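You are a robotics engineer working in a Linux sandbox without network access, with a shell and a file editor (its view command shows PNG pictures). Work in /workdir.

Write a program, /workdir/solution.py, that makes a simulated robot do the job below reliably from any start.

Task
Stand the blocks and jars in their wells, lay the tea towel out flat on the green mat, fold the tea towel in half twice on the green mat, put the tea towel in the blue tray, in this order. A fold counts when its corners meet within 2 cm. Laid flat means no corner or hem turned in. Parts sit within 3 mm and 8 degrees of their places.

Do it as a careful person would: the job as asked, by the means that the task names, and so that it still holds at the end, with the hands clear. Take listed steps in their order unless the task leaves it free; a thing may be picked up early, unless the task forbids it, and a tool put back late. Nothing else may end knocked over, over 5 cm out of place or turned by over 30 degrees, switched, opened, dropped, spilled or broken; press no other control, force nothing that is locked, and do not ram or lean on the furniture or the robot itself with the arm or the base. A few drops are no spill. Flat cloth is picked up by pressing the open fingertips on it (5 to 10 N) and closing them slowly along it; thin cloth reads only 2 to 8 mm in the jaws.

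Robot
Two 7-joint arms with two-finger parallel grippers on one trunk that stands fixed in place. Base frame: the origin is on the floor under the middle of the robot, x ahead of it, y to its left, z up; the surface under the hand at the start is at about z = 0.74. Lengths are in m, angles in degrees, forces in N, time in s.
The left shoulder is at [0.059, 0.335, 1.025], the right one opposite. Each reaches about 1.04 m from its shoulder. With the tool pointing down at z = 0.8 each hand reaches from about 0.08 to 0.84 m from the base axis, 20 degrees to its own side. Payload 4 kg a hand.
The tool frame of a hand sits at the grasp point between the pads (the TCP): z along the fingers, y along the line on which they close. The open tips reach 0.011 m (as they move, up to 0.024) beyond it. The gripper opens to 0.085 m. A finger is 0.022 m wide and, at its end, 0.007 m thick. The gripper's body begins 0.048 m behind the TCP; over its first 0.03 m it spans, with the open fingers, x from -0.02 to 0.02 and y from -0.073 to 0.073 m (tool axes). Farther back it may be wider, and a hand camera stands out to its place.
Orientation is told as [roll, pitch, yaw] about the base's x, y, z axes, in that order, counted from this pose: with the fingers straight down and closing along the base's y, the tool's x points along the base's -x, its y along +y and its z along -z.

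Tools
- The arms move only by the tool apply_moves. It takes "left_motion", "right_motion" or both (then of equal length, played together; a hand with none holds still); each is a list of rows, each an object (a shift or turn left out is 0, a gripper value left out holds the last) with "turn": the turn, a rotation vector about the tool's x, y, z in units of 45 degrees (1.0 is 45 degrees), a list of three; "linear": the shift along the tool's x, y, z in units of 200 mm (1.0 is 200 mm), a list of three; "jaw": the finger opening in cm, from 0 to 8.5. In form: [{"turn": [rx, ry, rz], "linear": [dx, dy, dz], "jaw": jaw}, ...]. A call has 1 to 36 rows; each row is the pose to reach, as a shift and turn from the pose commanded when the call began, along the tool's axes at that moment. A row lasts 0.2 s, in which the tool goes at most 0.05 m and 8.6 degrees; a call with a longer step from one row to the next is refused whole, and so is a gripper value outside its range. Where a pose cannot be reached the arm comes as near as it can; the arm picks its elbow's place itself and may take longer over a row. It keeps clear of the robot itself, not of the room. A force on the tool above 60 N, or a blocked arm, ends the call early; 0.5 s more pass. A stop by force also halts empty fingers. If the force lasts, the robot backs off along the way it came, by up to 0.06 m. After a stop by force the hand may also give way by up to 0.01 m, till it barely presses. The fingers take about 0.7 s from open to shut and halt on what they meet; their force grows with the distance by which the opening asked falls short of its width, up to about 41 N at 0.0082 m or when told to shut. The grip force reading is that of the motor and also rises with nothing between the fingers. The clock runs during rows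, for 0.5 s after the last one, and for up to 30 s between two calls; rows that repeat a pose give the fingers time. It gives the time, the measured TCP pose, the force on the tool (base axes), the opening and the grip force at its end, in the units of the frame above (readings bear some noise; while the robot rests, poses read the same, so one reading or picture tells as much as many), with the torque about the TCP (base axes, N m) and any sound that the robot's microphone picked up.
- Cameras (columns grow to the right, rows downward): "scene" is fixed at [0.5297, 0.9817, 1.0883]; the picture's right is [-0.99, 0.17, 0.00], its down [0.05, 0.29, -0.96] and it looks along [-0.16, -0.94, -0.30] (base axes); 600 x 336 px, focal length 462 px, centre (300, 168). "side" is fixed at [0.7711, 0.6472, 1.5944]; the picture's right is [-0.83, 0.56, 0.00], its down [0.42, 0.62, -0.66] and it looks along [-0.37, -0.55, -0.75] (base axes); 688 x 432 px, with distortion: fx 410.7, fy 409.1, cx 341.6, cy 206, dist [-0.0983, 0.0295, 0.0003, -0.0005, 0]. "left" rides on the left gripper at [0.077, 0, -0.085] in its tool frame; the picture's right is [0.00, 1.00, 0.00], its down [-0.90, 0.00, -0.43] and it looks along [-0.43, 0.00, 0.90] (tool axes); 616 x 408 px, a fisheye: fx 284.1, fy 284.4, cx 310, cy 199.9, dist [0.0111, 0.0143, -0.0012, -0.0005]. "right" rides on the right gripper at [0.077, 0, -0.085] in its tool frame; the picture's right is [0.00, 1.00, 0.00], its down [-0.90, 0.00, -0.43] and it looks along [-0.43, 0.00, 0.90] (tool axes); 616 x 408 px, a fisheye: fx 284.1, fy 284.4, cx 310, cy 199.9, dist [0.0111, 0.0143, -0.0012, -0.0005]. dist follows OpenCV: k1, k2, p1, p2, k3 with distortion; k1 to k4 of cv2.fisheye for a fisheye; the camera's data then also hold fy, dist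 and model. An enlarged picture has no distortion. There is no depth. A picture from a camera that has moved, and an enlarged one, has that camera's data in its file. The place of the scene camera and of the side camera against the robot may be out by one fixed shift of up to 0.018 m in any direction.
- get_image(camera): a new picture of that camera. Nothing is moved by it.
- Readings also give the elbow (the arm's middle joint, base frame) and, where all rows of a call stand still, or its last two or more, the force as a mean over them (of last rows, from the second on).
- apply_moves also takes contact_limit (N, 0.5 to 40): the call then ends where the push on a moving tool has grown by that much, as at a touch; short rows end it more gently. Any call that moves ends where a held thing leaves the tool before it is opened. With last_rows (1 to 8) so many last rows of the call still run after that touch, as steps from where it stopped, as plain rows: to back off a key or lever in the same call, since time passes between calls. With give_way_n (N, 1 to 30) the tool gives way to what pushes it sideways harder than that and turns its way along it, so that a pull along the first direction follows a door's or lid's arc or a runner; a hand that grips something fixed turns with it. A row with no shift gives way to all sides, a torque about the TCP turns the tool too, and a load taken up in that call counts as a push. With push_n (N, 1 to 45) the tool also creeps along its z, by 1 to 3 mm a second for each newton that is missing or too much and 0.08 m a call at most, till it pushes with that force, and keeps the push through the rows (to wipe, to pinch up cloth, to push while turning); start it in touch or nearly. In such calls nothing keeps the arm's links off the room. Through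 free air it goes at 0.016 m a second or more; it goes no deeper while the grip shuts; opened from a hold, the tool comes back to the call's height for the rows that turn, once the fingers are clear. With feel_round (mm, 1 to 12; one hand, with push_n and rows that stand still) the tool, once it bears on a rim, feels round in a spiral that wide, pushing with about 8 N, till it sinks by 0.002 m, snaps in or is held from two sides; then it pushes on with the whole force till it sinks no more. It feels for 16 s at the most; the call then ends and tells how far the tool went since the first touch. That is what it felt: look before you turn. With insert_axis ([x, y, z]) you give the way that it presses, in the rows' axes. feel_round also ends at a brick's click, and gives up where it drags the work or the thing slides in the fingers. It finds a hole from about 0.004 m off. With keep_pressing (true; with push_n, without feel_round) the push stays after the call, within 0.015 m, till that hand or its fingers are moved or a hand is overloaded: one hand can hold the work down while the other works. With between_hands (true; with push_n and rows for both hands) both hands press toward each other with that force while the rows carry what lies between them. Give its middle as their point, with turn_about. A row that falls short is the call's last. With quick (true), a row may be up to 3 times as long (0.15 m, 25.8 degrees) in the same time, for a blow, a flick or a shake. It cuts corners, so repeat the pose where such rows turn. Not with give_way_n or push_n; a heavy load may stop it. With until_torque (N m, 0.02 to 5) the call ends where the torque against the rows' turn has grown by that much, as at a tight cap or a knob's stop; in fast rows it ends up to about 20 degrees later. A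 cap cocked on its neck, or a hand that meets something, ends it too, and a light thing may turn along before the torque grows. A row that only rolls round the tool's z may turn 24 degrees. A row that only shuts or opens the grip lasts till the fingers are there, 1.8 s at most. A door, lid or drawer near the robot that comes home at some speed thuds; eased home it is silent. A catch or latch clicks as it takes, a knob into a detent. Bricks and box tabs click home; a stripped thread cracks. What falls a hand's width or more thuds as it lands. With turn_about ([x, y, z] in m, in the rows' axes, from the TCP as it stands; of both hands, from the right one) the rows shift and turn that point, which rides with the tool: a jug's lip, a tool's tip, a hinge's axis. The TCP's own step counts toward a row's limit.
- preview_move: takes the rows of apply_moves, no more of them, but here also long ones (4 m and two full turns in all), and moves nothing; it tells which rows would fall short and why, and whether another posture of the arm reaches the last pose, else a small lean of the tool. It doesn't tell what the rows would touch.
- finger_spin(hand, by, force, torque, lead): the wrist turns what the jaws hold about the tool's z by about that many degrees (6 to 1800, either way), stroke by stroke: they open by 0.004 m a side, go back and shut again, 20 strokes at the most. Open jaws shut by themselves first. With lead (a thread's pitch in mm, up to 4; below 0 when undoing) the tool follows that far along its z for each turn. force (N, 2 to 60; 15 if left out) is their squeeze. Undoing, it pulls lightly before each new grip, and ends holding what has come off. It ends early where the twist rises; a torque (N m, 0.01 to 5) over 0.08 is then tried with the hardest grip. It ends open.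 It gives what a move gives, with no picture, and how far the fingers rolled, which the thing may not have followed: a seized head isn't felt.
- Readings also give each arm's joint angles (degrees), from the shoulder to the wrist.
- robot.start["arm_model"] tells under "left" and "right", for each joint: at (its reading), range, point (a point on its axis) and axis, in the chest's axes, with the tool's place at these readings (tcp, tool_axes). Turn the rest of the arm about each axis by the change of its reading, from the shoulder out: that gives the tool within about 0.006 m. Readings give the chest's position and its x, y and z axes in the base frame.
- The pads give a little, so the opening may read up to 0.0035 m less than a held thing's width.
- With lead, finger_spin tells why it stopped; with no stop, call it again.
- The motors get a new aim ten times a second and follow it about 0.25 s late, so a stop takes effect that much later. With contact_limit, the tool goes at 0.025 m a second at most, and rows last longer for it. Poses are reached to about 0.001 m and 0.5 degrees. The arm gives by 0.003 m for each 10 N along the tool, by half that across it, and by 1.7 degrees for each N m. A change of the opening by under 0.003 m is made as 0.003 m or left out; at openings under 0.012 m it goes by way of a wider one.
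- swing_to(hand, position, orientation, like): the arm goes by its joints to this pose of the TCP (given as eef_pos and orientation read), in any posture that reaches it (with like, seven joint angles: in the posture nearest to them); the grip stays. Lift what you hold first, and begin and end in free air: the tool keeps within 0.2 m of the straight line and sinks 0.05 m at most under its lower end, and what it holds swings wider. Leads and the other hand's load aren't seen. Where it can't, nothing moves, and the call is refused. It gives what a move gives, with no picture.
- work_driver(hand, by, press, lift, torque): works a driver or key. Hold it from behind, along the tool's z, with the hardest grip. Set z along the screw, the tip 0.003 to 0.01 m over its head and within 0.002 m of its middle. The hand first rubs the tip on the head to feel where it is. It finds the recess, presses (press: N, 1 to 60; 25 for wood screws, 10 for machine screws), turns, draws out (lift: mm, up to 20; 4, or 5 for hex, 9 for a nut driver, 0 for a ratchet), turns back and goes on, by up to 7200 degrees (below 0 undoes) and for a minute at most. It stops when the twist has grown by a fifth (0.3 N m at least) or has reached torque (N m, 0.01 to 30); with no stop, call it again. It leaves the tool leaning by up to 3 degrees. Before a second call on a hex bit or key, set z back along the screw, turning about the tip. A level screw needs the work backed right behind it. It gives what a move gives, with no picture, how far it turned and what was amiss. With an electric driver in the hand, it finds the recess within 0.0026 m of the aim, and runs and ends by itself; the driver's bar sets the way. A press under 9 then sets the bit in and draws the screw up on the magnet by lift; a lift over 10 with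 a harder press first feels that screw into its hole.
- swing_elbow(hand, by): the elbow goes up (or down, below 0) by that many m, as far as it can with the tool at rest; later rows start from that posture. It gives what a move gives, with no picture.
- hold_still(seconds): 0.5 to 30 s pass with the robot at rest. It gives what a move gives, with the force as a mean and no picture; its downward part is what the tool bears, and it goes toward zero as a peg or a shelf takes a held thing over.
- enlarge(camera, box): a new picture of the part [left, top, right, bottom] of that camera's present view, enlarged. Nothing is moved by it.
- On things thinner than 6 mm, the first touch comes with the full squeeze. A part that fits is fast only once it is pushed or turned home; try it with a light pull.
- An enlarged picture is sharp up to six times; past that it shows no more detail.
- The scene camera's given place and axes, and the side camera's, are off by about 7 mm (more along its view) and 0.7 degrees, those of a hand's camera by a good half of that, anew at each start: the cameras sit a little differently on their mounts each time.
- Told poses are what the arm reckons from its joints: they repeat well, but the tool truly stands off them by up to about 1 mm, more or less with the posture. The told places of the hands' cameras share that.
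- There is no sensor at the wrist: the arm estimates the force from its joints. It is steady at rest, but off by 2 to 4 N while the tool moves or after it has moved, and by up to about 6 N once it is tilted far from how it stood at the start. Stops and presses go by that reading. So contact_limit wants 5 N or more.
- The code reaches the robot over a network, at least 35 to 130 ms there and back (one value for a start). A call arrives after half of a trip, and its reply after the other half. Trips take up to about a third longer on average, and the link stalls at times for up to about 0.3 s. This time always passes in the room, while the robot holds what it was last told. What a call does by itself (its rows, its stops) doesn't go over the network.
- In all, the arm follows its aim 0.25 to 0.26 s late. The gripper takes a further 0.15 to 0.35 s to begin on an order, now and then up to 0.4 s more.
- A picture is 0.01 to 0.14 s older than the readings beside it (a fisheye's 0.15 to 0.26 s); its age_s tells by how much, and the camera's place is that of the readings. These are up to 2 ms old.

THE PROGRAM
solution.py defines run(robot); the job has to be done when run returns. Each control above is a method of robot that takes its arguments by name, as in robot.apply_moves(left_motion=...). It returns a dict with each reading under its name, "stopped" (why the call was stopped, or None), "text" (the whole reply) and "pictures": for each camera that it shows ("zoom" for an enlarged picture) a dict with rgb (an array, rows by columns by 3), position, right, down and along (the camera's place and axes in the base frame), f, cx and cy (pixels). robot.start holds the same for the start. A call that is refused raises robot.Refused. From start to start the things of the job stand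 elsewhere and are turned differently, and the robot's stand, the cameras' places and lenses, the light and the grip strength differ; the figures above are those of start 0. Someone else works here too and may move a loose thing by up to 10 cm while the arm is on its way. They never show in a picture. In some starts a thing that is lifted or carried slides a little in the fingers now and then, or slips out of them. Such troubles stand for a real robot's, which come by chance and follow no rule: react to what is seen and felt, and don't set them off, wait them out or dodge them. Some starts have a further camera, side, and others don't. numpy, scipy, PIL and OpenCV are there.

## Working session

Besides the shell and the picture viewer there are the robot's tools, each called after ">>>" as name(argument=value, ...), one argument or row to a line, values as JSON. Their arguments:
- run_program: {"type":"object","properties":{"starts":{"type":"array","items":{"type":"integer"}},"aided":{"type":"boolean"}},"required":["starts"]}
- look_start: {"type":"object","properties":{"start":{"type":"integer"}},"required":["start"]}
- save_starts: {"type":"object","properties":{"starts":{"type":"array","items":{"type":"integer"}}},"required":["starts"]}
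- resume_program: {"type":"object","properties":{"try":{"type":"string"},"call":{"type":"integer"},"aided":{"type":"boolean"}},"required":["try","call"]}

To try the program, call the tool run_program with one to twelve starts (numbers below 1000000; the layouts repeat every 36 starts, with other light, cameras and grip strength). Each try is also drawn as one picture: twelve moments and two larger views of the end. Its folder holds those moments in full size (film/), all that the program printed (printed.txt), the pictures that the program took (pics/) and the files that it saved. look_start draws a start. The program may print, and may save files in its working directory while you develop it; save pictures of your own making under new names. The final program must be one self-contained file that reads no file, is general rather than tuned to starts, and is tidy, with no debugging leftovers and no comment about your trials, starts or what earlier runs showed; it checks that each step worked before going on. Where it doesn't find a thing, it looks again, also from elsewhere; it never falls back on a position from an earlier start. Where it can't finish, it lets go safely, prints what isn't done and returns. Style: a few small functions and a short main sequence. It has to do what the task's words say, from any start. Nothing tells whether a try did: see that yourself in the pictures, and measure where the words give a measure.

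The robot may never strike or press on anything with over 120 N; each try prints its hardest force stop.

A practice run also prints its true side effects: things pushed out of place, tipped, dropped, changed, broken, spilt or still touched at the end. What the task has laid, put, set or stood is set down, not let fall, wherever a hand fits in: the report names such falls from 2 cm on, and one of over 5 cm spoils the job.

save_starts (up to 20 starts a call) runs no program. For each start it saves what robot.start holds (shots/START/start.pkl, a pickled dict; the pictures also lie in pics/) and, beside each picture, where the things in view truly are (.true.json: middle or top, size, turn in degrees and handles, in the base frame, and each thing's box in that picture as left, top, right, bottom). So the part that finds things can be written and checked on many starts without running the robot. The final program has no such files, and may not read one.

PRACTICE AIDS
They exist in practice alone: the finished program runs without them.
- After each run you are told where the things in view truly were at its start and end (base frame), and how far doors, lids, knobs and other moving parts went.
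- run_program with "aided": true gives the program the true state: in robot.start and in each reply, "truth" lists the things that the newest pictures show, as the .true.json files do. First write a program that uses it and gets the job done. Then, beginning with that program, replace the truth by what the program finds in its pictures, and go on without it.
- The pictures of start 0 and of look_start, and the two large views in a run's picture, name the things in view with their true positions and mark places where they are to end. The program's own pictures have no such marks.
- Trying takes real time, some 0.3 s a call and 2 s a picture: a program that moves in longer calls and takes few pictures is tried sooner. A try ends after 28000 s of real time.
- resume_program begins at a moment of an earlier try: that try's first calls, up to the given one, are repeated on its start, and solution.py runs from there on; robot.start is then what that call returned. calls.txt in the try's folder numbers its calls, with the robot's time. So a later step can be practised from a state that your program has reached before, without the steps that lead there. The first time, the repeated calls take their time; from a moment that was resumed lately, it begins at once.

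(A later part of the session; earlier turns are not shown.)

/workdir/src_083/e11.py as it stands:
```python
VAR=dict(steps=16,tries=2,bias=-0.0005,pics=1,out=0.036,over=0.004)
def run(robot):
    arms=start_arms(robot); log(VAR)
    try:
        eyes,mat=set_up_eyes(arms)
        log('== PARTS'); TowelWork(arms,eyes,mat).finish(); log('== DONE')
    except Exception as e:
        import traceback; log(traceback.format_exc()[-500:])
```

```bash
cd /workdir && cat src/core.py && cat src/e11.py && cat src/main.py && cat src/dev.py | head -80
```

```text
"""Seat the printing blocks and ink jars, then flatten the tea towel, fold it twice and put it in the tray."""
from dataclasses import dataclass, field, replace
from itertools import product, takewhile

import cv2
import numpy as np
from scipy import ndimage
from scipy.optimize import least_squares
from scipy.spatial.distance import pdist
from scipy.spatial.transform import Rotation

HANDS = ("left", "right")
SIDE = {"left": 1, "right": -1}
OTHER = {"left": "right", "right": "left"}
SHOULDER = {"left": np.array([0.06, 0.33, 1.025]), "right": np.array([0.06, -0.33, 1.025])}
UPPER_ARM, FOREARM, HAND_LENGTH = 0.4208, 0.3143, 0.3095
FINGERS_DOWN = np.diag([-1.0, 1.0, -1.0])
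UP = np.array([0.0, 0.0, 1.0])
TABLE_Z = 0.74
FREE_Z = 0.90
WIDE = 0.085


class Trouble(Exception):
    """A step did not work out."""


# ---------------------------------------------------------------- geometry

def unit(v):
    return np.asarray(v, float) / max(np.linalg.norm(v), 1e-12)


def heading(v):
    return float(np.degrees(np.arctan2(v[1], v[0])))


def direction(degrees):
    return np.array([np.cos(np.radians(degrees)), np.sin(np.radians(degrees))])


def left_of(v):
    return np.array([-v[1], v[0]])


def at(xy, z):
    return np.array([xy[0], xy[1], z])


def wrap(angle, period=360.0):
    return (angle + period / 2) % period - period / 2


def turn(rotation_vector):
    return Rotation.from_rotvec(rotation_vector).as_matrix()


def about_z(degrees):
    return turn(UP * np.radians(degrees))


def leaning(lean):
    """The turn that swings the downward direction toward `lean` (x, y), by its length in degrees."""
    return turn(np.radians([lean[1], -lean[0], 0.0]))


def lean_of(downward):
    return unit(downward[:2]) * np.degrees(np.arccos(np.clip(-unit(downward)[2], -1, 1)))


# ---------------------------------------------------------------- the arms

@dataclass
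class Pose:
    """A tool pose. The yaw is not wrapped, so a move between two poses winds the wrist the intended way."""
    pos: np.ndarray
    yaw: float
    lean: np.ndarray = field(default_factory=lambda: np.zeros(2))
    jaw: float = None

    @property
    def axes(self):
        return leaning(self.lean) @ about_z(self.yaw) @ FINGERS_DOWN

    def moved(self, shift, **changes):
        return replace(self, pos=self.pos + shift, **changes)

    def toward(self, other, share):
        return Pose(self.pos + (other.pos - self.pos) * share, self.yaw + (other.yaw - self.yaw) * share,
                    self.lean + (other.lean - self.lean) * share, other.jaw)


def pose_from(pos, axes, near_yaw):
    lean = lean_of(axes[:, 2])
    yaw = heading((leaning(lean).T @ axes @ FINGERS_DOWN)[:, 0])
    return Pose(np.array(pos, float), near_yaw + wrap(yaw - near_yaw), lean)


def easy_yaw(hand, pos, yaw, period=180.0, near=None):
    """Of the yaws equal to `yaw` modulo `period`, one well inside the wrist's range (the nearest to `near`)."""
    middle = heading(np.asarray(pos)[:2] - SHOULDER[hand][:2]) - 180
    options = middle + wrap(yaw - middle, period) + period * np.arange(-6, 7)
    options = options[np.abs(options - middle) <= max(150, period / 2)]
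    return float(options[np.argmin(np.abs(options - (middle if near is None else near)))])


def posture(hand, pose):
    """The wrist's distance from the shoulder and rough joint angles for a pose, with the elbow up."""
    to_wrist = pose.pos - HAND_LENGTH * pose.axes[:, 2] - SHOULDER[hand]
    span, azimuth = np.linalg.norm(to_wrist), heading(to_wrist)
    shoulder_angle, wrist_angle = (np.degrees(np.arccos(np.clip((a * a + span * span - b * b) / (2 * a * span), -1, 1)))
                                   for a, b in ((UPPER_ARM, FOREARM), (FOREARM, UPPER_ARM)))
    upper_arm = np.degrees(np.arccos(to_wrist[2] / span)) - shoulder_angle
    elbow = shoulder_angle + wrist_angle
    forearm = at(direction(azimuth) * np.sin(np.radians(upper_arm + elbow)), np.cos(np.radians(upper_arm + elbow)))
    wrist = np.degrees(np.arccos(np.clip(forearm @ pose.axes[:, 2], -1, 1)))
    return span, [-SIDE[hand] * azimuth, upper_arm, 0.0, elbow, 0.0, wrist, SIDE[hand] * (azimuth - 180 - pose.yaw)]


def arm_margin(hand, pose):
    """How far, roughly in degrees, the joints stay from their awkward ends; below 0 the pose is out of easy reach."""
    span, joints = posture(hand, pose)
    return min((0.712 - span) * 400, (span - 0.262) * 400, joints[1] - 6, 112 - joints[5])


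def reachable(hand, pose, way=None):
    """The pose, with the fingers leaning as far as its reach needs: along `way`, or else in line with the shoulder."""
    way = unit((pose.pos - SHOULDER[hand])[:2] if way is None else way)
    options = (replace(pose, lean=pose.lean + way * extra) for extra in sorted(range(-50, 62), key=abs))
    return max(options, key=lambda option: min(arm_margin(hand, option), 0))


def tip_reach(opening):
    """How far the fingertips reach beyond the tool's point."""
    return 0.025 - 0.014 * (opening / WIDE) ** 2.6


def hand_boxes(pose, opening):
    """The corners of boxes round the two pads, the two fingers, the gripper's body and its camera."""
    tip, half = tip_reach(opening), opening / 2
    spans = [((-0.0115, 0.0115), (side * half, side * (half + 0.008)), (tip - 0.04, tip)) for side in (1, -1)]
    spans += [((-0.013, 0.013), (side * half, side * (half + 0.022)), (tip - 0.07, tip - 0.022)) for side in (1, -1)]
    spans += [((-0.035, 0.035), (-0.06, 0.06), (-0.16, -0.05)), ((0.05, 0.105), (-0.03, 0.03), (-0.13, -0.07))]
    return np.array([list(product(*span)) for span in spans]) @ pose.axes.T + pose.pos


class Arms:
    """The robot with its latest readings, driven by poses in the base frame."""

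    def __init__(self, robot):
        self.robot = robot
        self.reading = robot.start
        self.yaw = {hand: 0.0 for hand in HANDS}

    def pose(self, hand):
        axes = Rotation.from_euler("xyz", self.reading[hand + "_orientation"], degrees=True).as_matrix()
        return pose_from(self.reading[hand + "_eef_pos"], axes @ FINGERS_DOWN, self.yaw[hand])

    def width(self, hand):
        return self.reading[hand + "_width"]

    def force(self, hand):
        return np.array(self.reading[hand + "_ft_force"])

    def rest(self, seconds=0.5):
        self.reading = self.robot.hold_still(seconds=seconds)

    def play(self, paths, **options):
        """Runs one call of rows through the given poses; tells why it was stopped, if it was."""
        motions = {}
        for hand, path in paths.items():
            start = self.pose(hand)
            motions[hand + "_motion"] = [self.row(start, pose) for pose in path]
        try:
            self.reading = self.robot.apply_moves(**motions, **options)
        except self.robot.Refused as refusal:
            raise Trouble(f"a move was refused ({refusal})")
        for hand, path in paths.items():
            self.yaw[hand] = min(path, key=lambda pose: np.linalg.norm(pose.axes - self.pose(hand).axes)).yaw
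        return self.reading["stopped"]

    @staticmethod
    def row(start, pose):
        row = {"linear": (start.axes.T @ (pose.pos - start.pos) / 0.2).tolist(),
               "turn": (Rotation.from_matrix(start.axes.T @ pose.axes).as_rotvec() / (np.pi / 4)).tolist()}
        if pose.jaw is not None:
            row["jaw"] = float(np.clip(pose.jaw, 0, WIDE) * 100)
        return row

    def move(self, goals, step=0.045, **options):
        """Takes each hand through its poses in step with the other; tells why it was stopped, if it was."""
        legs = {hand: [self.pose(hand)] + (goal if isinstance(goal, list) else [goal]) for hand, goal in goals.items()}
        paths = {hand: [] for hand in legs}
        for i in range(1, max(map(len, legs.values()))):
            ends = {hand: (leg[min(i, len(leg)) - 1], leg[min(i, len(leg) - 1)]) for hand, leg in legs.items()}
            count = max(self.rows_between(a, b, step) for a, b in ends.values())
            for hand, (a, b) in ends.items():
                paths[hand] += [a.toward(b, (k + 1) / count) for k in range(count)]
        total = len(next(iter(paths.values())))
        size = int(np.ceil(total / np.ceil(total / 36)))
        for first in range(0, total, size):
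            part = {hand: path[first:first + size] for hand, path in paths.items()}
            stopped = self.play(part, **options)
            if stopped:
                return stopped
            if any(self.rows_between(self.pose(hand), path[-1], 0.012, 4.0) > 1 for hand, path in part.items()):
                return "fell short"
        return None

    @staticmethod
    def rows_between(a, b, step, degrees=8.2):
        angle = np.hypot(b.yaw - a.yaw, np.linalg.norm(b.lean - a.lean))
        stretch = 1 + 0.3 * np.sin(np.radians(max(np.linalg.norm(a.lean), np.linalg.norm(b.lean)) / 2))
        return max(1, int(np.ceil(np.linalg.norm(b.pos - a.pos) / step)), int(np.ceil(angle * stretch / degrees)))

    def go(self, goals, **options):
        """A move that has to arrive."""
        stopped = self.move(goals, **options)
        if stopped == "fell short" or (stopped and "left the tool" in stopped and all(self.width(hand) > 0.03 for hand in goals)):
            last = {hand: goal[-1] if isinstance(goal, list) else goal for hand, goal in goals.items()}
            stopped = self.move(last, **options)
        if stopped:
            raise Trouble(f"the arm did not arrive ({stopped})")

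    def swing(self, hand, pose):
        """Takes a hand through free air to a pose, joint by joint, and leaves its elbow up."""
        angles = Rotation.from_matrix(pose.axes @ FINGERS_DOWN).as_euler("xyz", degrees=True)
        try:
            self.reading = self.robot.swing_to(hand=hand, position=pose.pos.tolist(), orientation=angles.tolist(),
                                               like=[float(angle) for angle in posture(hand, pose)[1]])
        except self.robot.Refused:
            return self.go({hand: pose})
        self.yaw[hand] = pose.yaw
        if self.reading["stopped"]:
            raise Trouble(f"the arm did not arrive ({self.reading['stopped']})")

    def travel(self, hand, pose):
        """Takes a hand up, across in free air and down to a pose."""
        here = self.pose(hand)
        if here.pos[2] < FREE_Z - 0.01:
            self.go({hand: reachable(hand, replace(here, pos=at(here.pos, FREE_Z)))})
        self.swing(hand, reachable(hand, replace(pose, pos=at(pose.pos, max(pose.pos[2], FREE_Z)))))
        if pose.pos[2] < FREE_Z or (pose.jaw is not None and abs(pose.jaw - self.width(hand)) > 0.003):
            self.go({hand: pose})

    def set_jaws(self, widths):
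        self.play({hand: [replace(self.pose(hand), jaw=width)] * 2 for hand, width in widths.items()})
VAR=dict(steps=14,tries=1,bias=0.0005,pics=1,out=0.036,over=0.004)
def run(robot):
    arms=start_arms(robot); log(VAR)
    try:
        eyes,mat=set_up_eyes(arms)
        log('== PARTS'); TowelWork(arms,eyes,mat).finish(); log('== DONE')
    except Exception as e:
        import traceback; log(traceback.format_exc()[-500:])


# ---------------------------------------------------------------- the job

def run(robot):
    arms, to_do = Arms(robot), {"the blocks and jars": "not begun", "the tea towel": "not begun"}
    try:
        eyes, mat = set_up_eyes(arms)
        for job, do in zip(list(to_do), (lambda: PartsWork(arms, eyes[HAND], mat).fill_wells(), lambda: TowelWork(arms, eyes, mat).finish())):
            try:
                do()
                del to_do[job]
            except Trouble as trouble:
                to_do[job] = trouble
        for hand in HANDS:
            park(arms, hand)
    except Trouble as trouble:
        print(f"Stopped: {trouble}.")
    print("\n".join(f"Not done: {job} ({reason})." for job, reason in to_do.items()) or "The job is done.")

# ======== dev only
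import time, pickle, os, sys
def log(*a):
    with open('log.txt','a') as f: print(*[np.round(x,4).tolist() if isinstance(x,np.ndarray) else (round(x,4) if isinstance(x,float) else x) for x in a], file=f)
class Spy:
    def __init__(s, robot): s._r=robot; s.start=robot.start; s.Refused=robot.Refused; s.n=0
    def __getattr__(s, name):
        def f(**kw):
            t=time.time(); s.n+=1
            try: out=getattr(s._r,name)(**kw)
            except s.Refused as e:
                log('#',s.n,name,'REFUSED',e); raise
            extra=[l[:150] for l in out['text'].split('\n') if 'short' in l or 'sound' in l or 'felt' in l]
            hs=[h for h in HANDS if h+'_motion' in kw or kw.get('hand')==h]
            st=' | '.join('%s %s %s F%s w%.4f g%.0f e%s'%(h[0],out[h+'_eef_pos'],out[h+'_orientation'],out[h+'_ft_force'],out[h+'_width'],out[h+'_grip_force'],np.round(out[h+'_elbow'],2).tolist()) for h in hs).replace(', ',' ')
            log('#',s.n,name if name!='apply_moves' else 'mv','%.0fs'%(time.time()-t),out.get('time_s') or '',st,(out.get('stopped') or '')[:70],extra or '')
            s.last=out
            return out
        return f
def start_arms(robot):
    a=Arms(Spy(robot))
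    if 'left_eef_pos' not in robot.start or robot.start['time_s']>0:
        a.rest()
        for h,s in (('left',-1),('right',1)):
            az=heading(a.pose(h).pos[:2]-SHOULDER[h][:2]); a.yaw[h]=az-180+s*(-1)*0+ (a.reading[h+'_joint angles'][6]*s)
    return a
def truth_towel(a, cam='side'):
    o=a.robot.get_image(camera=cam)
    t=[t for t in o['truth'] if t['name']=='tea towel'][0]
    log('TOWEL',t['own_corners'],t['lies_open'],t['top_z']); return np.array(t['own_corners'])
def dbg_truth(w, tag=''):
    if 'truth' not in w.arms.robot.start: return
    o=w.arms.robot.get_image(camera='side' if 'side' in w.arms.robot.start['pictures'] else 'scene')
    for t in o.get('truth',[]):
        if t['name']=='tea towel': log('TOWEL',tag,str((np.array(t['own_corners'])*1000).round().astype(int).tolist()).replace(', ',' '),t['lies_open'],t['top_z'])
def draw_towel(t):
    im=np.clip(t.top.rgb,0,255).astype(np.uint8)[...,::-1].copy(); px=lambda p: tuple(((p-t.top.corner)*1000).round().astype(int).tolist())
    cv2.polylines(im,[((t.rim-t.top.corner)*1000).round().astype(np.int32)],True,(255,0,255),1)
    for k in t.tips:
        cv2.circle(im,px(k.place),6,(0,0,255) if k.is_corner else (255,0,0),2); cv2.line(im,px(k.place),px(k.place+0.03*k.hem),(0,255,255),1)
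    for a,b in filter(None,[t.long_hem(t.tips)]): cv2.line(im,px(a.place),px(b.place),(255,255,0),1)
    return im.transpose(1,0,2)[::-1,::-1][20:-10,50:-80].copy()
def dbg_towel(w,t):
    n=w.arms.robot.n; cv2.imwrite('t%03d.jpg'%n,draw_towel(t))
    log('SEE',n,'area %.2f'%(t.area/TOWEL_LONG/TOWEL_SHORT),'tips',[round(float(k.likeness),2) for k in t.tips],'motifs',len(t.motifs),'hems',[(round(h.fault*1000),round(h.length*1000)) for h in t.spread_hems()],'cut' if t.is_cut_off else '')
    for x in w.arms.robot.last.get('truth',[]):
        if x['name']=='tea towel':
            c=np.array(x['own_corners'])*1000; d=lambda i,j:int(np.linalg.norm(c[i]-c[j]))
            log('TOWEL',str(c.round().astype(int).tolist()).replace(', ',' '),x['lies_open'],x['top_z'],'| 01',d(0,1),'23',d(2,3),'12',d(1,2),'30',d(3,0))
def draw_things(view,things):
    im=np.clip(view.rgb,0,255).astype(np.uint8)[...,::-1].copy(); im[view.clear<0.5]//=2
    for t in things:
        _,_,px,n=t.model.sighted(view,t.axes[None],t.place[None])
        for p,q in zip(px,n):
            d=left_of(q)*2; cv2.line(im,tuple(np.int32((p-d)*16).tolist()),tuple(np.int32((p+d)*16).tolist()),(255,0,0),1,cv2.LINE_AA,4)
    return im
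def dbg_parts(w,tag,parts,views,prior=None):
    n=w.arms.robot.n; cv2.imwrite('p%03d_%s.jpg'%(n,tag),np.hstack([cv2.resize(draw_things(v,parts),(616,616)) for v in views]))
    T=[t for t in w.arms.robot.last.get('truth',[]) if 'ink' in t['name'] or t['name'].endswith('block')]
    pickle.dump(dict(views=[({k:v for k,v in x.picture.items() if k!='rgb'},) for x in views],mount=w.eye.mount,gain=w.eye.gain,tool=w.arms.pose(HAND).__dict__,width=w.arms.width(HAND),parts=[(p.kind.name,p.axes,p.place) for p in parts],holder=(w.holder.axes,w.holder.place),truth=T),open('p%03d_%s.pkl'%(n,tag),'wb'))
    if tag=='wells': return
    if not parts: log(tag,n,'nothing')
    for p in parts:
        c=p.point([-0.0057*(p.kind.period==120)*-1,0,0.021 if p.kind.is_jar else 0.02]); s='%s %d %s tilt %.0f sc %.2f'%(tag,n,p.kind.name[:5],p.tilt,p.score(views))
        if T:
            q=min(T,key=lambda t:np.linalg.norm(t['centre']-c))
            s+=' | %s tilt %d d %s yaw %.1f'%(q['name'][:5],q['tilt'],((c-q['centre'])*1000).round(1).tolist(),wrap(heading(p.axes[:,0])-q['yaw'],30))
        if prior: A=w.arms.pose(HAND).axes; s+=' | slid %s %s'%((A.T@(p.point(UP*HEAD_HEIGHT)-prior.point(UP*HEAD_HEIGHT))*1000).round(1).tolist(),np.degrees(A.T@Rotation.from_matrix(p.axes@prior.axes.T).as_rotvec()).round(1).tolist())
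        log(s)
def resumed(robot, r):
    import re, glob, json
    r='/workdir/runs/'+r; L=open(r+'/log.txt').read(); cals=re.findall(r'CAL (\[.*?\]) (\[.*?\])',L); b=eval(cals[0][1]); mat=Frame(np.array(b[3:5]),b[5])
    arms=start_arms(robot); robot.start['pictures']=dict(robot.start.get('pictures') or {})
    eyes={}; Z=sorted(glob.glob(r+'/pics/*zoom.png'))
    for h,(a,b),z in zip(HANDS,cals,(Z[0],Z[8])):
        o=arms.robot.get_image(camera=h); robot.start['pictures'][h]=o['pictures'][h]
        e=eyes[h]=Eye(arms,h); e.mount=np.r_[np.radians(eval(a)),eval(b)[:3]]
        d={k:np.array(v) if isinstance(v,list) else v for k,v in json.load(open(z[:-4]+'.json')).items()}; d['rgb']=cv2.imread(z)[...,::-1].copy(); v=View(d); e.gain=MAT_COLOUR/np.median(v.rgb[green_patch(v)],0)
    if 'truth' in o: robot.start['truth']=o['truth']
```

```bash
cd /workdir && sed -n 295,526p src/towel.py
```

```text
def tip_pinch(place, inward):
    return Pinch(place + (PINCH / 2 + 0.006) * inward, inward, hem=inward)


class TowelWork:
    def __init__(self, arms, eyes, mat):
        self.arms, self.eyes, self.mat = arms, eyes, mat
        self.tray = self.find_tray()
        self.bed = Frame(mat.place(0, np.clip(self.tray_edge + 0.015 + TOWEL_LONG / 2, 0, 0.036)), mat.turn)
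        self.square, self.wiped = {}, None

    @property
    def tray_edge(self):
        """How far to the left of the mat's middle the tray reaches."""
        return max(self.mat.local(self.tray.place(end * TRAY_SIZE[0] / 2, TRAY_SIZE[1] / 2))[1] for end in (1, -1))

    def find_tray(self):
        park(self.arms, "left")
        for ahead, left in ((-0.06, -0.40), (-0.06, -0.52), (-0.06, -0.28), (0.08, -0.40), (-0.18, -0.40)):
            spot = self.mat.place(ahead, left)
            tray = tray_in(self.eyes["right"].look(at(spot, TRAY_TOP), -180, 0.38, 40), spot)
            if tray:
                return tray
        raise Trouble("the blue tray was not found")

    def gap_to_tray(self, place):
        return (np.abs(self.tray.local(place)) - TRAY_SIZE / 2).max()

    def look(self, hand, spot, z=TABLE_Z + 0.002):
        towel = Towel(self.eyes[hand].look(at(spot, TABLE_Z), self.mat.turn - 180, 0.40, 38, 11), self.mat, spot, z)
        dbg_towel(self, towel)
        return towel

    def survey(self):
        """Sees the whole towel, wherever on the table it lies."""
        def look(spot):
            hand = "right" if self.gap_to_tray(spot) < 0.03 else "left"
            park(self.arms, OTHER[hand])
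            return self.look(hand, spot)

        for spot in (self.mat.middle, self.tray.middle, self.mat.place(0.25), self.mat.place(0, 0.15)):
            try:
                towel = look(spot)
                return look(towel.middle) if towel.is_cut_off else towel
            except Trouble:
                continue
        raise Trouble("the towel was not found")

    def touch_pose(self, hand, pinch):
        """The pose in which the fingertips just meet the cloth, clear of the tray's rim."""
        yaw = easy_yaw(hand, pinch.middle, heading(pinch.way) + 90, near=pinch.yaw)
        gap = min(self.gap_to_tray(pinch.middle + end * (pinch.width / 2 + 0.008) * pinch.way) for end in (1, -1))
        point = at(pinch.middle + self.tray.left * max(0.012 - gap, 0), pinch.level)
        if self.gap_to_tray(pinch.middle) < 0:
            point = at(pinch.middle, TRAY_FLOOR + 0.008)
        pose = Pose(point + (tip_reach(pinch.width) + 0.0005) * UP, yaw, pinch.lean, pinch.width)
        pose = reachable(hand, pose, left_of(pinch.way))
        sideways = pose.lean - (pose.lean @ pinch.way) * pinch.way
        rise = 0.0001 * np.linalg.norm(pose.lean) + 0.0005 * abs(pose.lean @ pinch.way)
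        return pose.moved(at(0.0002 * sideways - 0.02 * pose.axes[:2, 2], rise))

    def is_clear_of_rim(self, pose, pinch):
        gaps = [self.gap_to_tray(pose.pos[:2] + end * (pinch.width / 2 + 0.008) * pinch.way) for end in (1, -1)]
        return min(gaps) > 0.008 or max(gaps) < -0.025

    def can_reach(self, pinches):
        poses = {hand: self.touch_pose(hand, pinch) for hand, pinch in pinches.items()}
        return all(arm_margin(hand, pose) > -4 and self.is_clear_of_rim(pose, pinches[hand]) for hand, pose in poses.items())

    def touch_down(self, pinches):
        poses = {hand: self.touch_pose(hand, pinch) for hand, pinch in pinches.items()}
        if not all(self.is_clear_of_rim(pose, pinches[hand]) for hand, pose in poses.items()):
            raise Trouble("the tray's rim is in the way")
        for hand in sorted(poses, key=lambda hand: hand != "left"):
            if pinches[hand].hem is not None:
                self.square[hand] = poses[hand].yaw - wrap(heading(pinches[hand].hem) - heading(-SIDE[hand] * self.mat.left))
            self.arms.travel(hand, reachable(hand, poses[hand].moved(0.06 * UP)))
        self.arms.go({hand: pose.moved(0.01 * UP) for hand, pose in poses.items()})
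        self.arms.move(poses, step=0.005)

    def work_fingers(self, pinches, shares, push):
        """Closes or spreads the fingertips along the cloth; a share is the opening as a part of the pinch's width."""
        def row(pose, pinch, share):
            done = shares[0] - share
            return pose.moved(at(pinch.shift * done, 0), jaw=pinch.width * share, lean=pose.lean + pinch.way * pinch.tilt * done)

        return self.arms.play({hand: [row(self.arms.pose(hand), pinch, share) for share in shares]
                               for hand, pinch in pinches.items()}, push_n=push)

    def pinch(self, pinches, steps=3):
        self.touch_down(pinches)
        share = 1.0
        for _ in range(3):
            if not self.work_fingers(pinches, (share, share, *np.linspace(share, 0, steps + 1), 0), 7):
                break
            share = min(max(self.arms.width(hand) / pinch.width for hand, pinch in pinches.items()), 1.0)
        if max(self.arms.width(hand) for hand in pinches) > 0.01:
            self.arms.rest()
        self.check_hold(pinches)

    def sweep(self, strokes, spread):
        self.touch_down(strokes)
        self.work_fingers(strokes, (1, 1, 1, *np.linspace(1, spread, int(3 * spread))), 7)
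        self.rise(0.06, strokes)

    def check_hold(self, hands):
        for hand in hands:
            if self.arms.width(hand) < 0.0009:
                raise Trouble(f"the {hand} hand has no cloth")

    def rise(self, height, hands=HANDS):
        self.arms.go({hand: reachable(hand, self.arms.pose(hand).moved(height * UP)) for hand in hands}, step=0.03)

    def release(self, hands=HANDS):
        self.arms.set_jaws({hand: 0.035 for hand in hands})
        self.rise(0.06, hands)

    def carry(self, middles, line, span=None, step=0.03, lean=np.zeros(2)):
        """Takes both hands through the middle points, on `line` (from right to left); `span` also squares them up."""
        poses = {hand: self.arms.pose(hand) for hand in HANDS}
        between = poses["left"].pos - poses["right"].pos
        half = at(line, 0) * (span or min(np.linalg.norm(between), 0.42)) / 2
        yaws = self.square if span else {hand: pose.yaw + wrap(heading(line) - heading(between))
                                         for hand, pose in poses.items()}
        self.arms.go({hand: [reachable(hand, Pose(middle + SIDE[hand] * half, yaws[hand], lean)) for middle in middles]
                      for hand in HANDS}, step=step)
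        self.check_hold(HANDS)

    def stretch(self, line, most, slack):
        """Moves the hands apart till the cloth between them is taut, and back by `slack`."""
        def apart(by):
            return {hand: self.arms.pose(hand).moved(at(line, 0) * SIDE[hand] * by / 2) for hand in HANDS}

        self.arms.move(apart(most), step=0.004, contact_limit=5)
        log('taut', float(np.linalg.norm(self.arms.pose('left').pos-self.arms.pose('right').pos)))
        self.arms.move(apart(-slack))

    def drape(self, end, way, line, hang, travel, span=None, lean=np.zeros(2), lead=0.03):
        """Lets what hangs from both hands trail onto the table, the hands going along `way` to `end`."""
        start, top = end - way * travel, TABLE_Z + hang + 0.025
        here = (self.arms.pose("left").pos + self.arms.pose("right").pos) / 2
        self.carry(np.linspace(at((here[:2] + 2 * start) / 3, top + 0.02), at(start, top), 3), line, span, lean=lean)
        if span:
            self.stretch(line, 0.48 - span, 0.01)
        else:
            self.arms.rest()
        slope = np.linspace(at(start + way * lead, top - 0.03), at(end - way * 0.03, TOUCH_Z + 0.028), 6)
        self.carry([*slope, at(end, TOUCH_Z + 0.009)], line, step=0.02, lean=lean)

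    def trail(self, hand, hang):
        """Hangs the towel from one hand, at most `hang` long, and trails it onto the mat toward that hand's side."""
        ahead = np.clip(0.47 - self.mat.middle[0], -0.07, 0.05)

        def stations(*places):
            return {hand: [reachable(hand, Pose(at(self.bed.place(ahead, SIDE[hand] * left), TABLE_Z + hang + rise), self.square[hand]))
                           for left, rise in places]}

        self.rise(0.1, [hand])
        self.arms.go(stations((-0.12, -0.2), (-0.12, -0.08), (-0.12, 0.04)), step=0.035)
        self.arms.rest(1.0)
        self.arms.go(stations((-0.07, -0.01), (0.06, -0.11), (0.20, -0.21)), step=0.022)
        self.check_hold([hand])

    def take_tail(self, hand):
        """Takes the end of the towel that trails from the other hand."""
        towel = self.look(hand, self.mat.place(self.mat.local(self.arms.pose(OTHER[hand]).pos[:2])[0], SIDE[hand] * 0.08))
        tail = towel.rim[np.argmax(SIDE[hand] * towel.rim @ self.mat.left)]
        if SIDE[hand] * self.bed.local(tail)[1] < -0.08:
            raise Trouble("the towel does not hang out")
        tips = [tip for tip in towel.corners if np.linalg.norm(tip.place - tail) < 0.03]
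        if tips and -SIDE[hand] * tips[0].hem @ self.mat.left > 0.3:
            self.pinch({hand: corner_pinch(tips[0])})
        else:
            nearby = towel.mask & (np.linalg.norm(towel.top.xy - tail, axis=2) < 0.06)
            self.pinch({hand: tip_pinch(tail, unit(towel.top.xy[nearby].mean(0) - tail))})
        self.rise(0.12, [hand])

    def holds_on(self, towel, tips):
        """For each tip within reach, the best first: the hand, its pinch and the side of the hem that the cloth is on."""
        holds = []
        for tip in [*tips, *(Tip(towel.middle, way, way, 0.0) for way in (self.mat.left, -self.mat.left))]:
            if tip.is_corner:
                hand = "left" if tip.hem @ self.mat.left < 0 else "right"
                side = np.sign(left_of(tip.hem) @ tip.side) * SIDE[hand]
                holds.append((9 + tip.likeness + 0.1 * side, hand, corner_pinch(tip), side, True))
            hand = "left" if self.bed.local(tip.place)[1] > 0 else "right"
            merit = np.linalg.norm(tip.place - towel.middle) + 0.05 * tip.likeness
            holds.append((merit, hand, tip_pinch(tip.place, unit(tip.hem + tip.side)), -1, False))
        holds = [hold for _, *hold in sorted(holds, key=lambda hold: -hold[0])]
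        return [hold for hold in holds if self.can_reach({hold[0]: hold[1]})] or holds

    def pull_out(self, hand, pinch, side, is_corner):
        """Draws the towel out between a tip and the end that hangs lowest from it, and lays it down so.

        From a corner that is the diagonal, and if the corner's long hem comes to lie on top, that is taken next."""
        way = side * self.mat.ahead
        park(self.arms, OTHER[hand])
        self.pinch({hand: pinch})
        self.trail(hand, 0.51 if is_corner else 0.45)
        self.take_tail(OTHER[hand])
        end = self.bed.place(max(0.2, 0.7 - self.mat.middle[0]) if side > 0 else -0.14)
        self.drape(end, way, self.mat.left, 0.25, 0.36, 0.36 if is_corner else 0.28)
        self.release([OTHER[hand]])
        spot = end - 0.16 * way - SIDE[hand] * 0.05 * self.mat.left
        ear = self.look(OTHER[hand], spot).ear(self.arms.pose(hand).pos[:2], -way) if is_corner else None
        if ear:
            self.pinch({OTHER[hand]: corner_pinch(ear)})
            self.lay_out(-way)
        else:
            self.release([hand])

    def lay_out(self, way):
        """Lays the towel on the mat by the long hem that the hands hold, that hem leading along `way`."""
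        self.rise(0.08)
        away = way @ self.mat.ahead > 0
        end = self.bed.middle + way * (TOWEL_SHORT / 2 + (0.012 if away else -0.008))
        room = end[0] - 0.21 if away else 0.86 - end[0]
        end = end + way * max(0.41 - room, 0)
        self.drape(end, way, self.mat.left, 0.335, np.clip(room, 0.41, 0.46), 0.29)
        wipe = [(0, 0), (0, 0), (0.5, 0), (1, 0), *((1, shift) for shift in np.linspace(0, 0.03, 6))]
        self.arms.play({hand: [self.arms.pose(hand).moved(at(SIDE[hand] * self.mat.left * shift, 0), jaw=PINCH * share)
                               for share, shift in wipe] for hand in HANDS}, push_n=4)
        self.rise(0.06)

    def lay_by_hem(self, left, right, turn_over):
        self.pinch({"left": corner_pinch(left), "right": corner_pinch(right)})
        outward = self.mat.ahead * np.sign(left_of(left.place - right.place) @ (left.side + right.side))
        self.lay_out(-outward if turn_over else outward)

    def wipe(self, towel, hem):
        """Sweeps open what is turned in at a hem's worst spot."""
        outward = unit(hem.worst - towel.nearest(hem.worst))
```

```bash
cd /workdir && sed -n 80,99p src/dev.py; cat src/xlib.py; cat dg.sh
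```

```text
    if 'truth' in o: robot.start['truth']=o['truth']
    return arms,eyes,mat
RUN=int(os.path.basename(os.getcwd())[:3])
def dbg_now(self,tag):
    if 'truth' not in self.arms.robot.start: return
    for _ in range(2):
        for t in self.arms.robot.last.get('truth',[]):
            if t['name']=='tea towel': return log('NOW',tag,str((np.array(t['own_corners'])*1000).round().astype(int).tolist()).replace(', ',' '),t['top_z'],'hands',*[(self.arms.pose(h).pos*1000).round().astype(int).tolist() for h in HANDS])
        self.arms.robot.get_image(camera='scene')
def dbg_spots(w,view,px):
    im=np.clip(view.rgb,0,255).astype(np.uint8)[...,::-1].copy(); im[view.clear<0.5]//=2
    for p in px: cv2.circle(im,tuple(np.int32(p).tolist()),1,(255,0,255),-1)
    cv2.imwrite('b%03d.jpg'%w.arms.robot.n,im)
def dbg_side(w,tag,spot,half=0.12):
    if not VAR.get('pics'): return
    r=w.arms.robot
    if 'sc' not in r.__dict__: r.sc=r.get_image(camera='scene')['pictures']['scene']
    P=r.sc; d=np.array(spot)-P['position']; z=d@P['along']; u=P['cx']+P['f']*(d@P['right'])/z; v=P['cy']+P['f']*(d@P['down'])/z; h=half*P['f']/z
    o=r.enlarge(camera='scene',box=[int(u-h),int(v-h*0.6),int(u+h),int(v+h*0.4)])
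    im=o['pictures']['zoom']['rgb'][...,::-1].copy(); cv2.putText(im,tag,(5,25),0,0.9,(255,0,255),2); cv2.imwrite('s%03d.jpg'%r.n,im)
import re
START=int(os.getcwd().split('start')[-1])
def rel(self,tag):
    for _ in range(2):
        for t in self.arms.robot.last.get('truth',[]):
            if t['name']=='tea towel':
                c=np.array(t['own_corners'])*1000; m=c.mean(0); d=np.linalg.norm(c[:,None]-c,axis=2).max()
                return log('REL',tag,str((c-[m[0],m[1],741]).round().astype(int).tolist()).replace(', ',' '),'at',m[:2].round().astype(int).tolist(),'spread %.0f'%d,'w',*[round(self.arms.width(h)*1000,1) for h in HANDS])
        self.arms.robot.get_image(camera='scene')
def setup(robot,run='028'):
    log(VAR)
    arms,eyes,mat=resumed(robot,'%s_start%d'%(run,START))
    w=TowelWork.__new__(TowelWork); w.arms,w.eyes,w.mat,w.bed,w.square=arms,eyes,mat,mat,{}
    t=eval(re.search(r'TRAY (\[.*?\]) (\S+)',open('/workdir/runs/%s_start%d/log.txt'%(run,START)).read()).expand(r'(\1,\2)')); w.tray=Frame(np.array(t[0]),t[1])
    return w
def pinch2(self,pinches,steps,push):
    self.touch_down(pinches)
    self.work_fingers(pinches,(1,1,1,*np.linspace(1,0,steps+1),0),push)
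    if max(self.arms.width(hand) for hand in pinches) > 0.01: self.arms.rest()
    self.check_hold(pinches)
def across(self,towel,spot,w,insets):
    line=towel.frame()[1]
    return {hand: Pinch(towel.edge(spot,SIDE[hand]*line)-inset*SIDE[hand]*line,left_of(line),yaw,width=w) for hand,yaw,inset in zip(HANDS,(-90,-270),insets)}
def lefthand(self,z=0.76): return at(self.arms.pose('left').pos[:2]+[0,0.015],z)
def mid(self): return (self.arms.pose('left').pos+self.arms.pose('right').pos)/2
def look2(self):
    spot=mid(self)[:2]+[0.06,0]; park(self.arms,'right'); return Towel(self.eyes['left'].look(at(spot,TABLE_Z),self.mat.turn-180,0.40,38,11),self.mat,spot,TABLE_Z+0.004)
def H(self,towel,w=0.055,steps=16,push=7,insets=(0.016,0.016),lean=0):
    middle,line=towel.frame()
    row=towel.motifs[np.argsort(np.abs((towel.motifs-middle)@left_of(line)))[:3]].mean(0)
    log('row-middle',(row-middle)*1000)
    pinch2(self,across(self,towel,row+VAR.get('b',0)*self.mat.ahead,w,insets),steps,push); rel(self,'pinched'); dbg_side(self,'H pinched',lefthand(self),0.06)
    self.rise(0.17); self.arms.rest(); rel(self,'hang'); dbg_side(self,'H hang',lefthand(self,0.84),0.2)
    lay(self,at(middle+[-0.04,0],0),0.15,lean)
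def lay(self,end,hang,lean=0):
    way=-self.mat.ahead; end=end[:2]; L=np.array([lean,0.])
    self.carry([at(end-way*0.16,TABLE_Z+hang+0.035)],self.mat.left)
    self.carry([at(end-way*0.14,TABLE_Z+hang+0.01),at(end-way*0.08,TABLE_Z+0.03+hang*0.55),at(end-way*0.03,TOUCH_Z+0.03),at(end,TOUCH_Z+0.009)],self.mat.left,step=0.015,lean=L)
    rel(self,'down'); dbg_side(self,'down',lefthand(self)+[0.06,0,0],0.1)
    spot=lefthand(self)+[0.06,0,0]
    self.release(); rel(self,'off'); dbg_side(self,'off',spot,0.1)
def Tmid(self,towel,w=0.055,gap=0.012,steps=16,push=8,insets=(0.018,0.018)):
    middle,line=towel.frame(); out=left_of(line)
    e=towel.edge(middle,out)
    pinch2(self,across(self,towel,e-(gap+w/2)*out,w,insets),steps,push); rel(self,'T pinched'); dbg_side(self,'T pinched',lefthand(self),0.06)
    self.rise(0.14); self.arms.rest(); rel(self,'T hang'); dbg_side(self,'T hang',lefthand(self,0.84),0.17)
    lay(self,at(e-(gap+w/2)*out,0),0.158-gap-w)
def edge2(self,towel,side,over,w,inset=0.016,tilt=0,lean=3.5):
    middle,line=towel.frame(); outward=-side*left_of(line); P={}
    for hand,yaw in (("left",-90),("right",-270)):
        end=towel.edge(towel.edge(middle,outward)-0.03*outward,SIDE[hand]*line)
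        e=towel.edge(end-inset*SIDE[hand]*line,outward)
        P[hand]=Pinch(e-(over+w/2)*outward,-outward,yaw,-outward*w/2,width=w,lean=-lean*outward*(over<0),tilt=tilt)
    return P,outward
def iron(self,hems,outward,back=0.045,push=4,sweep=0.06):
    P={h:Pinch(e-back*outward,outward,y,width=0.002) for (h,e),y in zip(hems.items(),(-90,-270))}
    poses={h:reachable(h,Pose(at(p.middle,TOUCH_Z+0.011),self.arms.pose(h).yaw,jaw=0.0),self.mat.left) for h,p in P.items()}
    self.arms.go({h:p.moved(0.04*UP) for h,p in poses.items()}); self.arms.set_jaws({h:0.0 for h in HANDS}); self.arms.go(poses,step=0.01)
    self.arms.play({h:[self.arms.pose(h).moved(at(outward*sweep/2*s,0),jaw=sweep*s) for s in (0,0,0,0,*np.linspace(0,1,9))] for h in HANDS},push_n=push)
    self.rise(0.05)
def C(self,towel,side,over,w,short=0.008,low=0.012,tilt=0,push=7):
    spot=at(towel.middle+0.11*self.mat.left,0.75)
    P,outward=edge2(self,towel,side,over,w,tilt=tilt); pinch2(self,P,13,push)
    dbg_side(self,'pinched',lefthand(self),0.06); rel(self,'pinched')
    starts={hand:self.arms.pose(hand) for hand in HANDS}
    hems={hand:towel.edge(pose.pos[:2],-outward) for hand,pose in starts.items()}
    spans={hand:hems[hand]+(over+w+short)*outward-pose.pos[:2] for hand,pose in starts.items()}
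    top=0.158-over-w-0.012
    def arc(*shares):
        self.arms.go({hand:[reachable(hand,replace(pose,pos=at(pose.pos[:2]+s*spans[hand],TOUCH_Z+0.003+top*np.sin(np.pi*s)**0.9+low*s),lean=np.zeros(2))) for s in shares] for hand,pose in starts.items()},step=0.015)
    arc(0.05,0.1,0.16,0.22,0.3,0.4,0.5,0.6,0.7,0.8,0.9,0.95,1)
    view=spot-at(outward*0.09,0)
    dbg_side(self,'down',view,0.1); rel(self,'down')
    self.arms.play({hand:[self.arms.pose(hand).moved(at(-outward*shift,0),jaw=jaw) for shift,jaw in ((0,0.01),(0,0.025),(0.002,0.045),(0.005,0.065),(0.008,0.08),(0.008,0.08))] for hand in HANDS})
    dbg_side(self,'open',view,0.1); rel(self,'open')
    self.rise(0.05); rel(self,'off'); dbg_side(self,'off',view,0.1)
    iron(self,hems,-outward); rel(self,'ironed'); dbg_side(self,'ironed',view,0.1)
def T2(self,towel,side,over,w,push=8,inset=0.02,tilt=0,lean=7):
    P,outward=edge2(self,towel,side,over,w,inset,tilt,lean); pinch2(self,P,16,push)
    rel(self,'T pinched'); dbg_side(self,'T pinched',lefthand(self),0.06)
    end=mid(self); hang=0.158-over-w
    self.rise(0.14); self.arms.rest(); rel(self,'T hang'); dbg_side(self,'T hang',lefthand(self,0.84),0.17)
    end=end[:2]-outward*0.03
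    self.carry([at(end-outward*0.13,TABLE_Z+hang+0.035)],self.mat.left)
    self.carry([at(end-outward*0.11,TABLE_Z+hang+0.01),at(end-outward*0.07,TABLE_Z+0.03+hang*0.55),at(end-outward*0.03,TOUCH_Z+0.03),at(end,TOUCH_Z+0.009)],self.mat.left,step=0.015)
    spot=lefthand(self)-at(outward*0.03,0); rel(self,'down'); dbg_side(self,'down',spot,0.1)
    self.arms.play({hand:[self.arms.pose(hand).moved(at(outward*shift,0),jaw=jaw) for shift,jaw in ((0,0.01),(0.004,0.025),(0.01,0.045),(0.016,0.065),(0.022,0.08),(0.022,0.08))] for hand in HANDS})
    self.rise(0.05); rel(self,'off'); dbg_side(self,'off',spot,0.1)

def dbg_x(w,tag,half=0.1,z=0.76):
    if 'truth' in w.arms.robot.start: rel(w,tag)
    dbg_side(w,tag,lefthand(w,z),half) if w.arms.pose('left').pos[2]<w.arms.pose('right').pos[2]+0.05 else dbg_side(w,tag,at(w.arms.pose('right').pos[:2]+[0,0.08],z),half*1.5)
def dbg_rel(w,tag):
    if 'truth' in w.arms.robot.start: rel(w,tag)
def dbg_tray(top,ev,tray,shift):
    im=np.clip(top.rgb,0,255).astype(np.uint8)[...,::-1].copy(); e=cv2.cvtColor(np.uint8(127+100*ev),cv2.COLOR_GRAY2BGR)
    for I in (im,e):
        cv2.polylines(I,[np.int32([(tray.place(a*TRAY_SIZE[0]/2,b*TRAY_SIZE[1]/2)+shift-top.corner)*1000 for a,b in ((1,1),(1,-1),(-1,-1),(-1,1))])],True,(255,0,255),1)
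    log('tray shift',shift*1000); cv2.imwrite('y%d.jpg'%len([f for f in os.listdir('.') if f[0]=='y']),np.hstack([I.transpose(1,0,2)[::-1,::-1] for I in (im,e)]))
def dbg_1(w,tag):
    if 'truth' not in w.arms.robot.start: return
    if tag=='hang': w.arms.rest(0.5)
    P=[w.arms.pose(h).pos for h in HANDS]
    for _ in range(2):
        T=[t for t in w.arms.robot.last.get('truth',[]) if t['name']=='tea towel']
        if T: break
        w.arms.robot.get_image(camera='scene')
    if T:
        c=np.array(T[0]['own_corners']); out=[]
        if tag=='pinched': w.pairs=[sorted(p,key=lambda j:-c[j,1]) for p in sorted([(0,1),(3,2)],key=lambda p:-c[list(p),0].mean())]
        for p,(a,b),h in zip(P,w.pairs,HANDS): out.append('%s %s w%.1f g%.0f'%(*[str(((c[k]-p)*1000).round().astype(int).tolist()).replace(', ',' ') for k in (a,b)],w.arms.width(h)*1000,w.arms.reading[h+'_grip_force']))
        log('F1',tag,' | '.join(out))
    if tag=='pinched':
        for p in P: dbg_side(w,tag,p-[0,0,0.005],0.05)
    if tag=='hang': dbg_side(w,tag,mid(w)-[0,0,0.16],0.27)
cd /workdir; date +%T; for d in runs/$1_*; do echo -n "${d: -3} "; grep '^==' $d/log.txt | cut -c4- | tr '\n' ' '; echo; grep -E '^REL checked|^REL T off|^shape|^gap|^TROUBLE|Trouble:|Error|FAILED|^skew' $d/log.txt | sed -e 's/ w [0-9. ]*$//' -e 's/^REL //' -e 's/\(\.[0-9]\)[0-9]*/\1/g' -e 's/\.0\b//g' -e 's/, / /g' | cut -c1-120 | awk '/^(shape|gap|skew)/{printf " %s",$0;next}{printf "\n   %s",$0}'; echo; grep '^tray shift' $d/log.txt | sed 's/tray shift//;s/\(\.[0-9]\)[0-9]*/\1/g' | tr '\n' ' '; echo; done | grep -v '^$'
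```

```bash
cd /workdir && sed -n 255,297p src/towel.py; bash dg.sh 083
```

```text
@dataclass
class Pinch:
    """Fingers set down `width` apart about `middle`; while they close along `way` the hand shifts and tilts."""
    middle: np.ndarray
    way: np.ndarray
    yaw: float = -180.0
    shift: np.ndarray = field(default_factory=lambda: np.zeros(2))
    width: float = PINCH
    hem: np.ndarray = None
    lean: np.ndarray = field(default_factory=lambda: np.zeros(2))
    tilt: float = 0.0
    level: float = TABLE_Z


def edge_pinch(edge, inward, yaw, width):
    """One finger pins the layers while the other, set on the mat beside their edge, pushes them all up against it."""
    return Pinch(edge + (width / 2 - EDGE_GAP) * inward, inward, yaw, inward * width / 2, width, lean=2.3 * inward, tilt=2.0)


def pinches_on_far_edge(towel):
    middle, line = towel.frame()
    outward = -left_of(line)
    ends = {hand: towel.edge(towel.edge(middle, outward) - 0.03 * outward, SIDE[hand] * line) for hand in HANDS}
    return {hand: edge_pinch(towel.edge(ends[hand] - EDGE_INSET * SIDE[hand] * line, outward), -outward, yaw, PINCH)
            for hand, yaw in zip(HANDS, (-90, -270))}


def stroke(middle, outward, yaw, layers):
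    """One finger pins the cloth while the other sweeps away from it, over whatever is turned back."""
    return Pinch(middle, outward, yaw, -0.007 * outward, 0.014, lean=2 * outward, level=TABLE_Z + 0.002 * layers)


def corner_pinch(tip):
    """One finger pins the hem while the other sweeps the corner up against it."""
    middle = tip.place + (PINCH / 2 + 0.006) * tip.hem + 0.011 * tip.side
    return Pinch(middle, tip.hem, shift=tip.hem * PINCH / 2, hem=tip.hem)


def tip_pinch(place, inward):
    return Pinch(place + (PINCH / 2 + 0.006) * inward, inward, hem=inward)

07:55:15
218 PARTS pull pull lay wipe slide slide slide lay lay slide slide turn wipe slide 
   TROUBLE the towel does not lie flat
   <run_path>.Trouble: the towel does not lie flat
224 PARTS pull lay wipe slide slide wipe slide slide lay wipe slide lay lay None FLAT FOLD1 FOLD2 DONE 
   checked [[164 -4 1] [152 1 0] [-161 2 2] [-154 1 0]] at [542 97] spread 325 shape [5 11] [2 2 8 4] 1 skew -0.2
   checked [[4 2 10] [-2 4 10] [-5 -2 2] [2 -3 0]] at [369 93] spread 13 shape [10.9 7] [4 6 10 7] 1 gap [4.9 6.9]
   T off [[-2 -12 14] [-2 4 14] [-4 2 6] [8 6 4]] at [432 -250] spread 24 shape [5.2 4.1] [4 6 7 3] 1 gap [17.7 2.1]
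 [1.0, 1.0]  [0.0, -2.0] 
226 PARTS pull slide None FLAT FOLD1 
   checked [[164 -3 0] [153 4 4] [-164 0 2] [-154 0 0]] at [544 94] spread 328 shape [3.5 16.3] [5 2 17 9] 1
   checked [[161 -11 2] [150 9 1] [-160 0 2] [-150 1 0]] at [544 92] spread 321 shape [6.4 9.3] [6 3 16 12] 1 skew -0.1
   checked [[12 -9 5] [-9 4 7] [-8 2 2] [4 3 0]] at [391 95] spread 25 shape [18.1 5.6] [4 5 14 11] 1 gap [8.4 22.1]
   TROUBLE the corners of a fold do not meet
   <run_path>.Trouble: the corners of a fold do not meet
229 PARTS pull lay slide None FLAT FOLD1 FOLD2 DONE 
   checked [[158 2 0] [158 2 3] [-156 -2 9] [-160 -1 0]] at [492 108] spread 318 shape [8.7 11] [10 1 3 4] 1
   checked [[155 -1 0] [156 4 2] [-154 -2 9] [-158 -2 0]] at [490 105] spread 314 shape [10 5] [1 11 3 9] 1 skew -359.2
   checked [[5 1 12] [-2 3 12] [0 -2 3] [-3 -3 0]] at [332 107] spread 15 shape [10.5 9] [3 3 8 6] 1 gap [4.4 10.8]
   T off [[4 2 16] [-4 0 15] [0 -4 7] [0 1 4]] at [366 -194] spread 13 shape [13.3 3.4] [2 10 13 3] 1 gap [3 9.7]
 [0.0, 0.0]  [0.0, 0.0] 
230 PARTS pull lay mishap pull slide lay wipe slide lay lay wipe slide slide slide 
   TROUBLE the arm did not arrive (stopped in row 3 (right hand): the held thing left the tool; the commanded pose is now t
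   TROUBLE the towel does not lie flat
   <run_path>.Trouble: the towel does not lie flat
231 PARTS pull slide None FLAT 
   checked [[168 4 3] [146 8 5] [-168 -12 5] [-148 2 0]] at [536 90] spread 336 shape [3.9 24.1] [16 16 9 5] 1
   TROUBLE the corners of a fold do not meet
   <run_path>.Trouble: the corners of a fold do not meet
236 PARTS mishap pull pull slide slide turn lay wipe slide lay lay None FLAT 
   TROUBLE the arm did not arrive (stopped in row 4 (right hand): the held thing left the tool; the commanded pose is now t
   TROUBLE the arm did not arrive (stopped in row 4 (right hand): the held thing left the tool; the commanded pose is now t
   <run_path>.Trouble: the arm did not arrive (stopped in row 4 (right hand): the held thing left the tool; the commanded p
237 PARTS pull lay slide slide wipe slide wipe slide lay lay lay pull mishap pull 
   TROUBLE the left hand has no cloth
   TROUBLE the towel does not lie flat
   <run_path>.Trouble: the towel does not lie flat
238 PARTS pull lay lay slide None FLAT FOLD1 
   checked [[162 -6 0] [156 2 3] [-161 2 5] [-156 0 0]] at [595 96] spread 323 shape [4.8 13] [1 3 7 4] 1
   checked [[157 -5 2] [155 0 3] [-156 5 8] [-157 -1 0]] at [600 93] spread 314 shape [5.7 10] [1 5 8 6] 1 skew -0.2
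   checked [[9 -1 6] [-5 2 19] [2 5 5] [-7 -7 0]] at [448 100] spread 21 shape [13.7 11.4] [9 12 9 5] 1 gap [8.5 19.7]
   TROUBLE the corners of a fold do not meet
   <run_path>.Trouble: the corners of a fold do not meet
242 PARTS mishap pull lay slide None FLAT FOLD1 FOLD2 
   TROUBLE the arm did not arrive (stopped in row 12 (right hand): the held thing left the tool; the commanded pose is now 
   checked [[159 -11 0] [156 0 0] [-160 6 2] [-155 6 0]] at [549 168] spread 319 shape [7.9 11] [2 9 7 5] 1 skew 0.1
   checked [[2 -6 13] [-2 3 16] [-2 1 1] [2 1 0]] at [392 175] spread 17 shape [12.2 9.5] [12 10 5 5] 1 gap [5.7 9.9]
   T off [[-4 -11 17] [-6 -5 18] [-4 -6 4] [15 22 5]] at [437 -123] spread 40
   TROUBLE the towel does not lie folded in the tray
   <run_path>.Trouble: the towel does not lie folded in the tray
 [0.0, -0.0]  [1.0, -0.0] 
245 PARTS pull slide None FLAT FOLD1 FOLD2 DONE 
   checked [[163 -10 1] [155 -2 3] [-163 8 0] [-155 4 0]] at [555 90] spread 326 shape [7.5 15.2] [1 7 9 5] 1 skew -0.2
   checked [[7 -2 6] [-8 1 3] [-4 2 1] [4 -1 0]] at [395 96] spread 16 shape [12.8 6.8] [5 10 6 6] 1 gap [5 12.5]
   T off [[6 0 10] [-7 -1 7] [-4 0 5] [4 0 4]] at [414 -235] spread 13 shape [12.3 1.2] [8 16 2 6] 1 gap [1.7 10.9]
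 [2.0, 1.0]  [1.0, -0.0] 
247 PARTS pull lay wipe slide lay lay turn lay slide slide None FLAT FOLD1 FOLD2 DONE 
   checked [[160 0 0] [156 2 3] [-160 0 7] [-156 -2 5]] at [492 96] spread 321 shape [8 13.9] [2 5 4 5] 1 skew -359.7
   checked [[4 1 14] [-2 4 14] [-2 -2 3] [0 -4 1]] at [322 96] spread 16 shape [13.9 9.6] [2 6 13 8] 1 gap [6.8 9.6]
   T off [[3 -2 16] [-3 2 16] [-2 -2 8] [2 2 7]] at [360 -314] spread 10 shape [13.9 4.7] [5 12 13 5] 1 gap [3.9 8.5]
 [1.0, 0.0]  [0.0, 0.0] 
```

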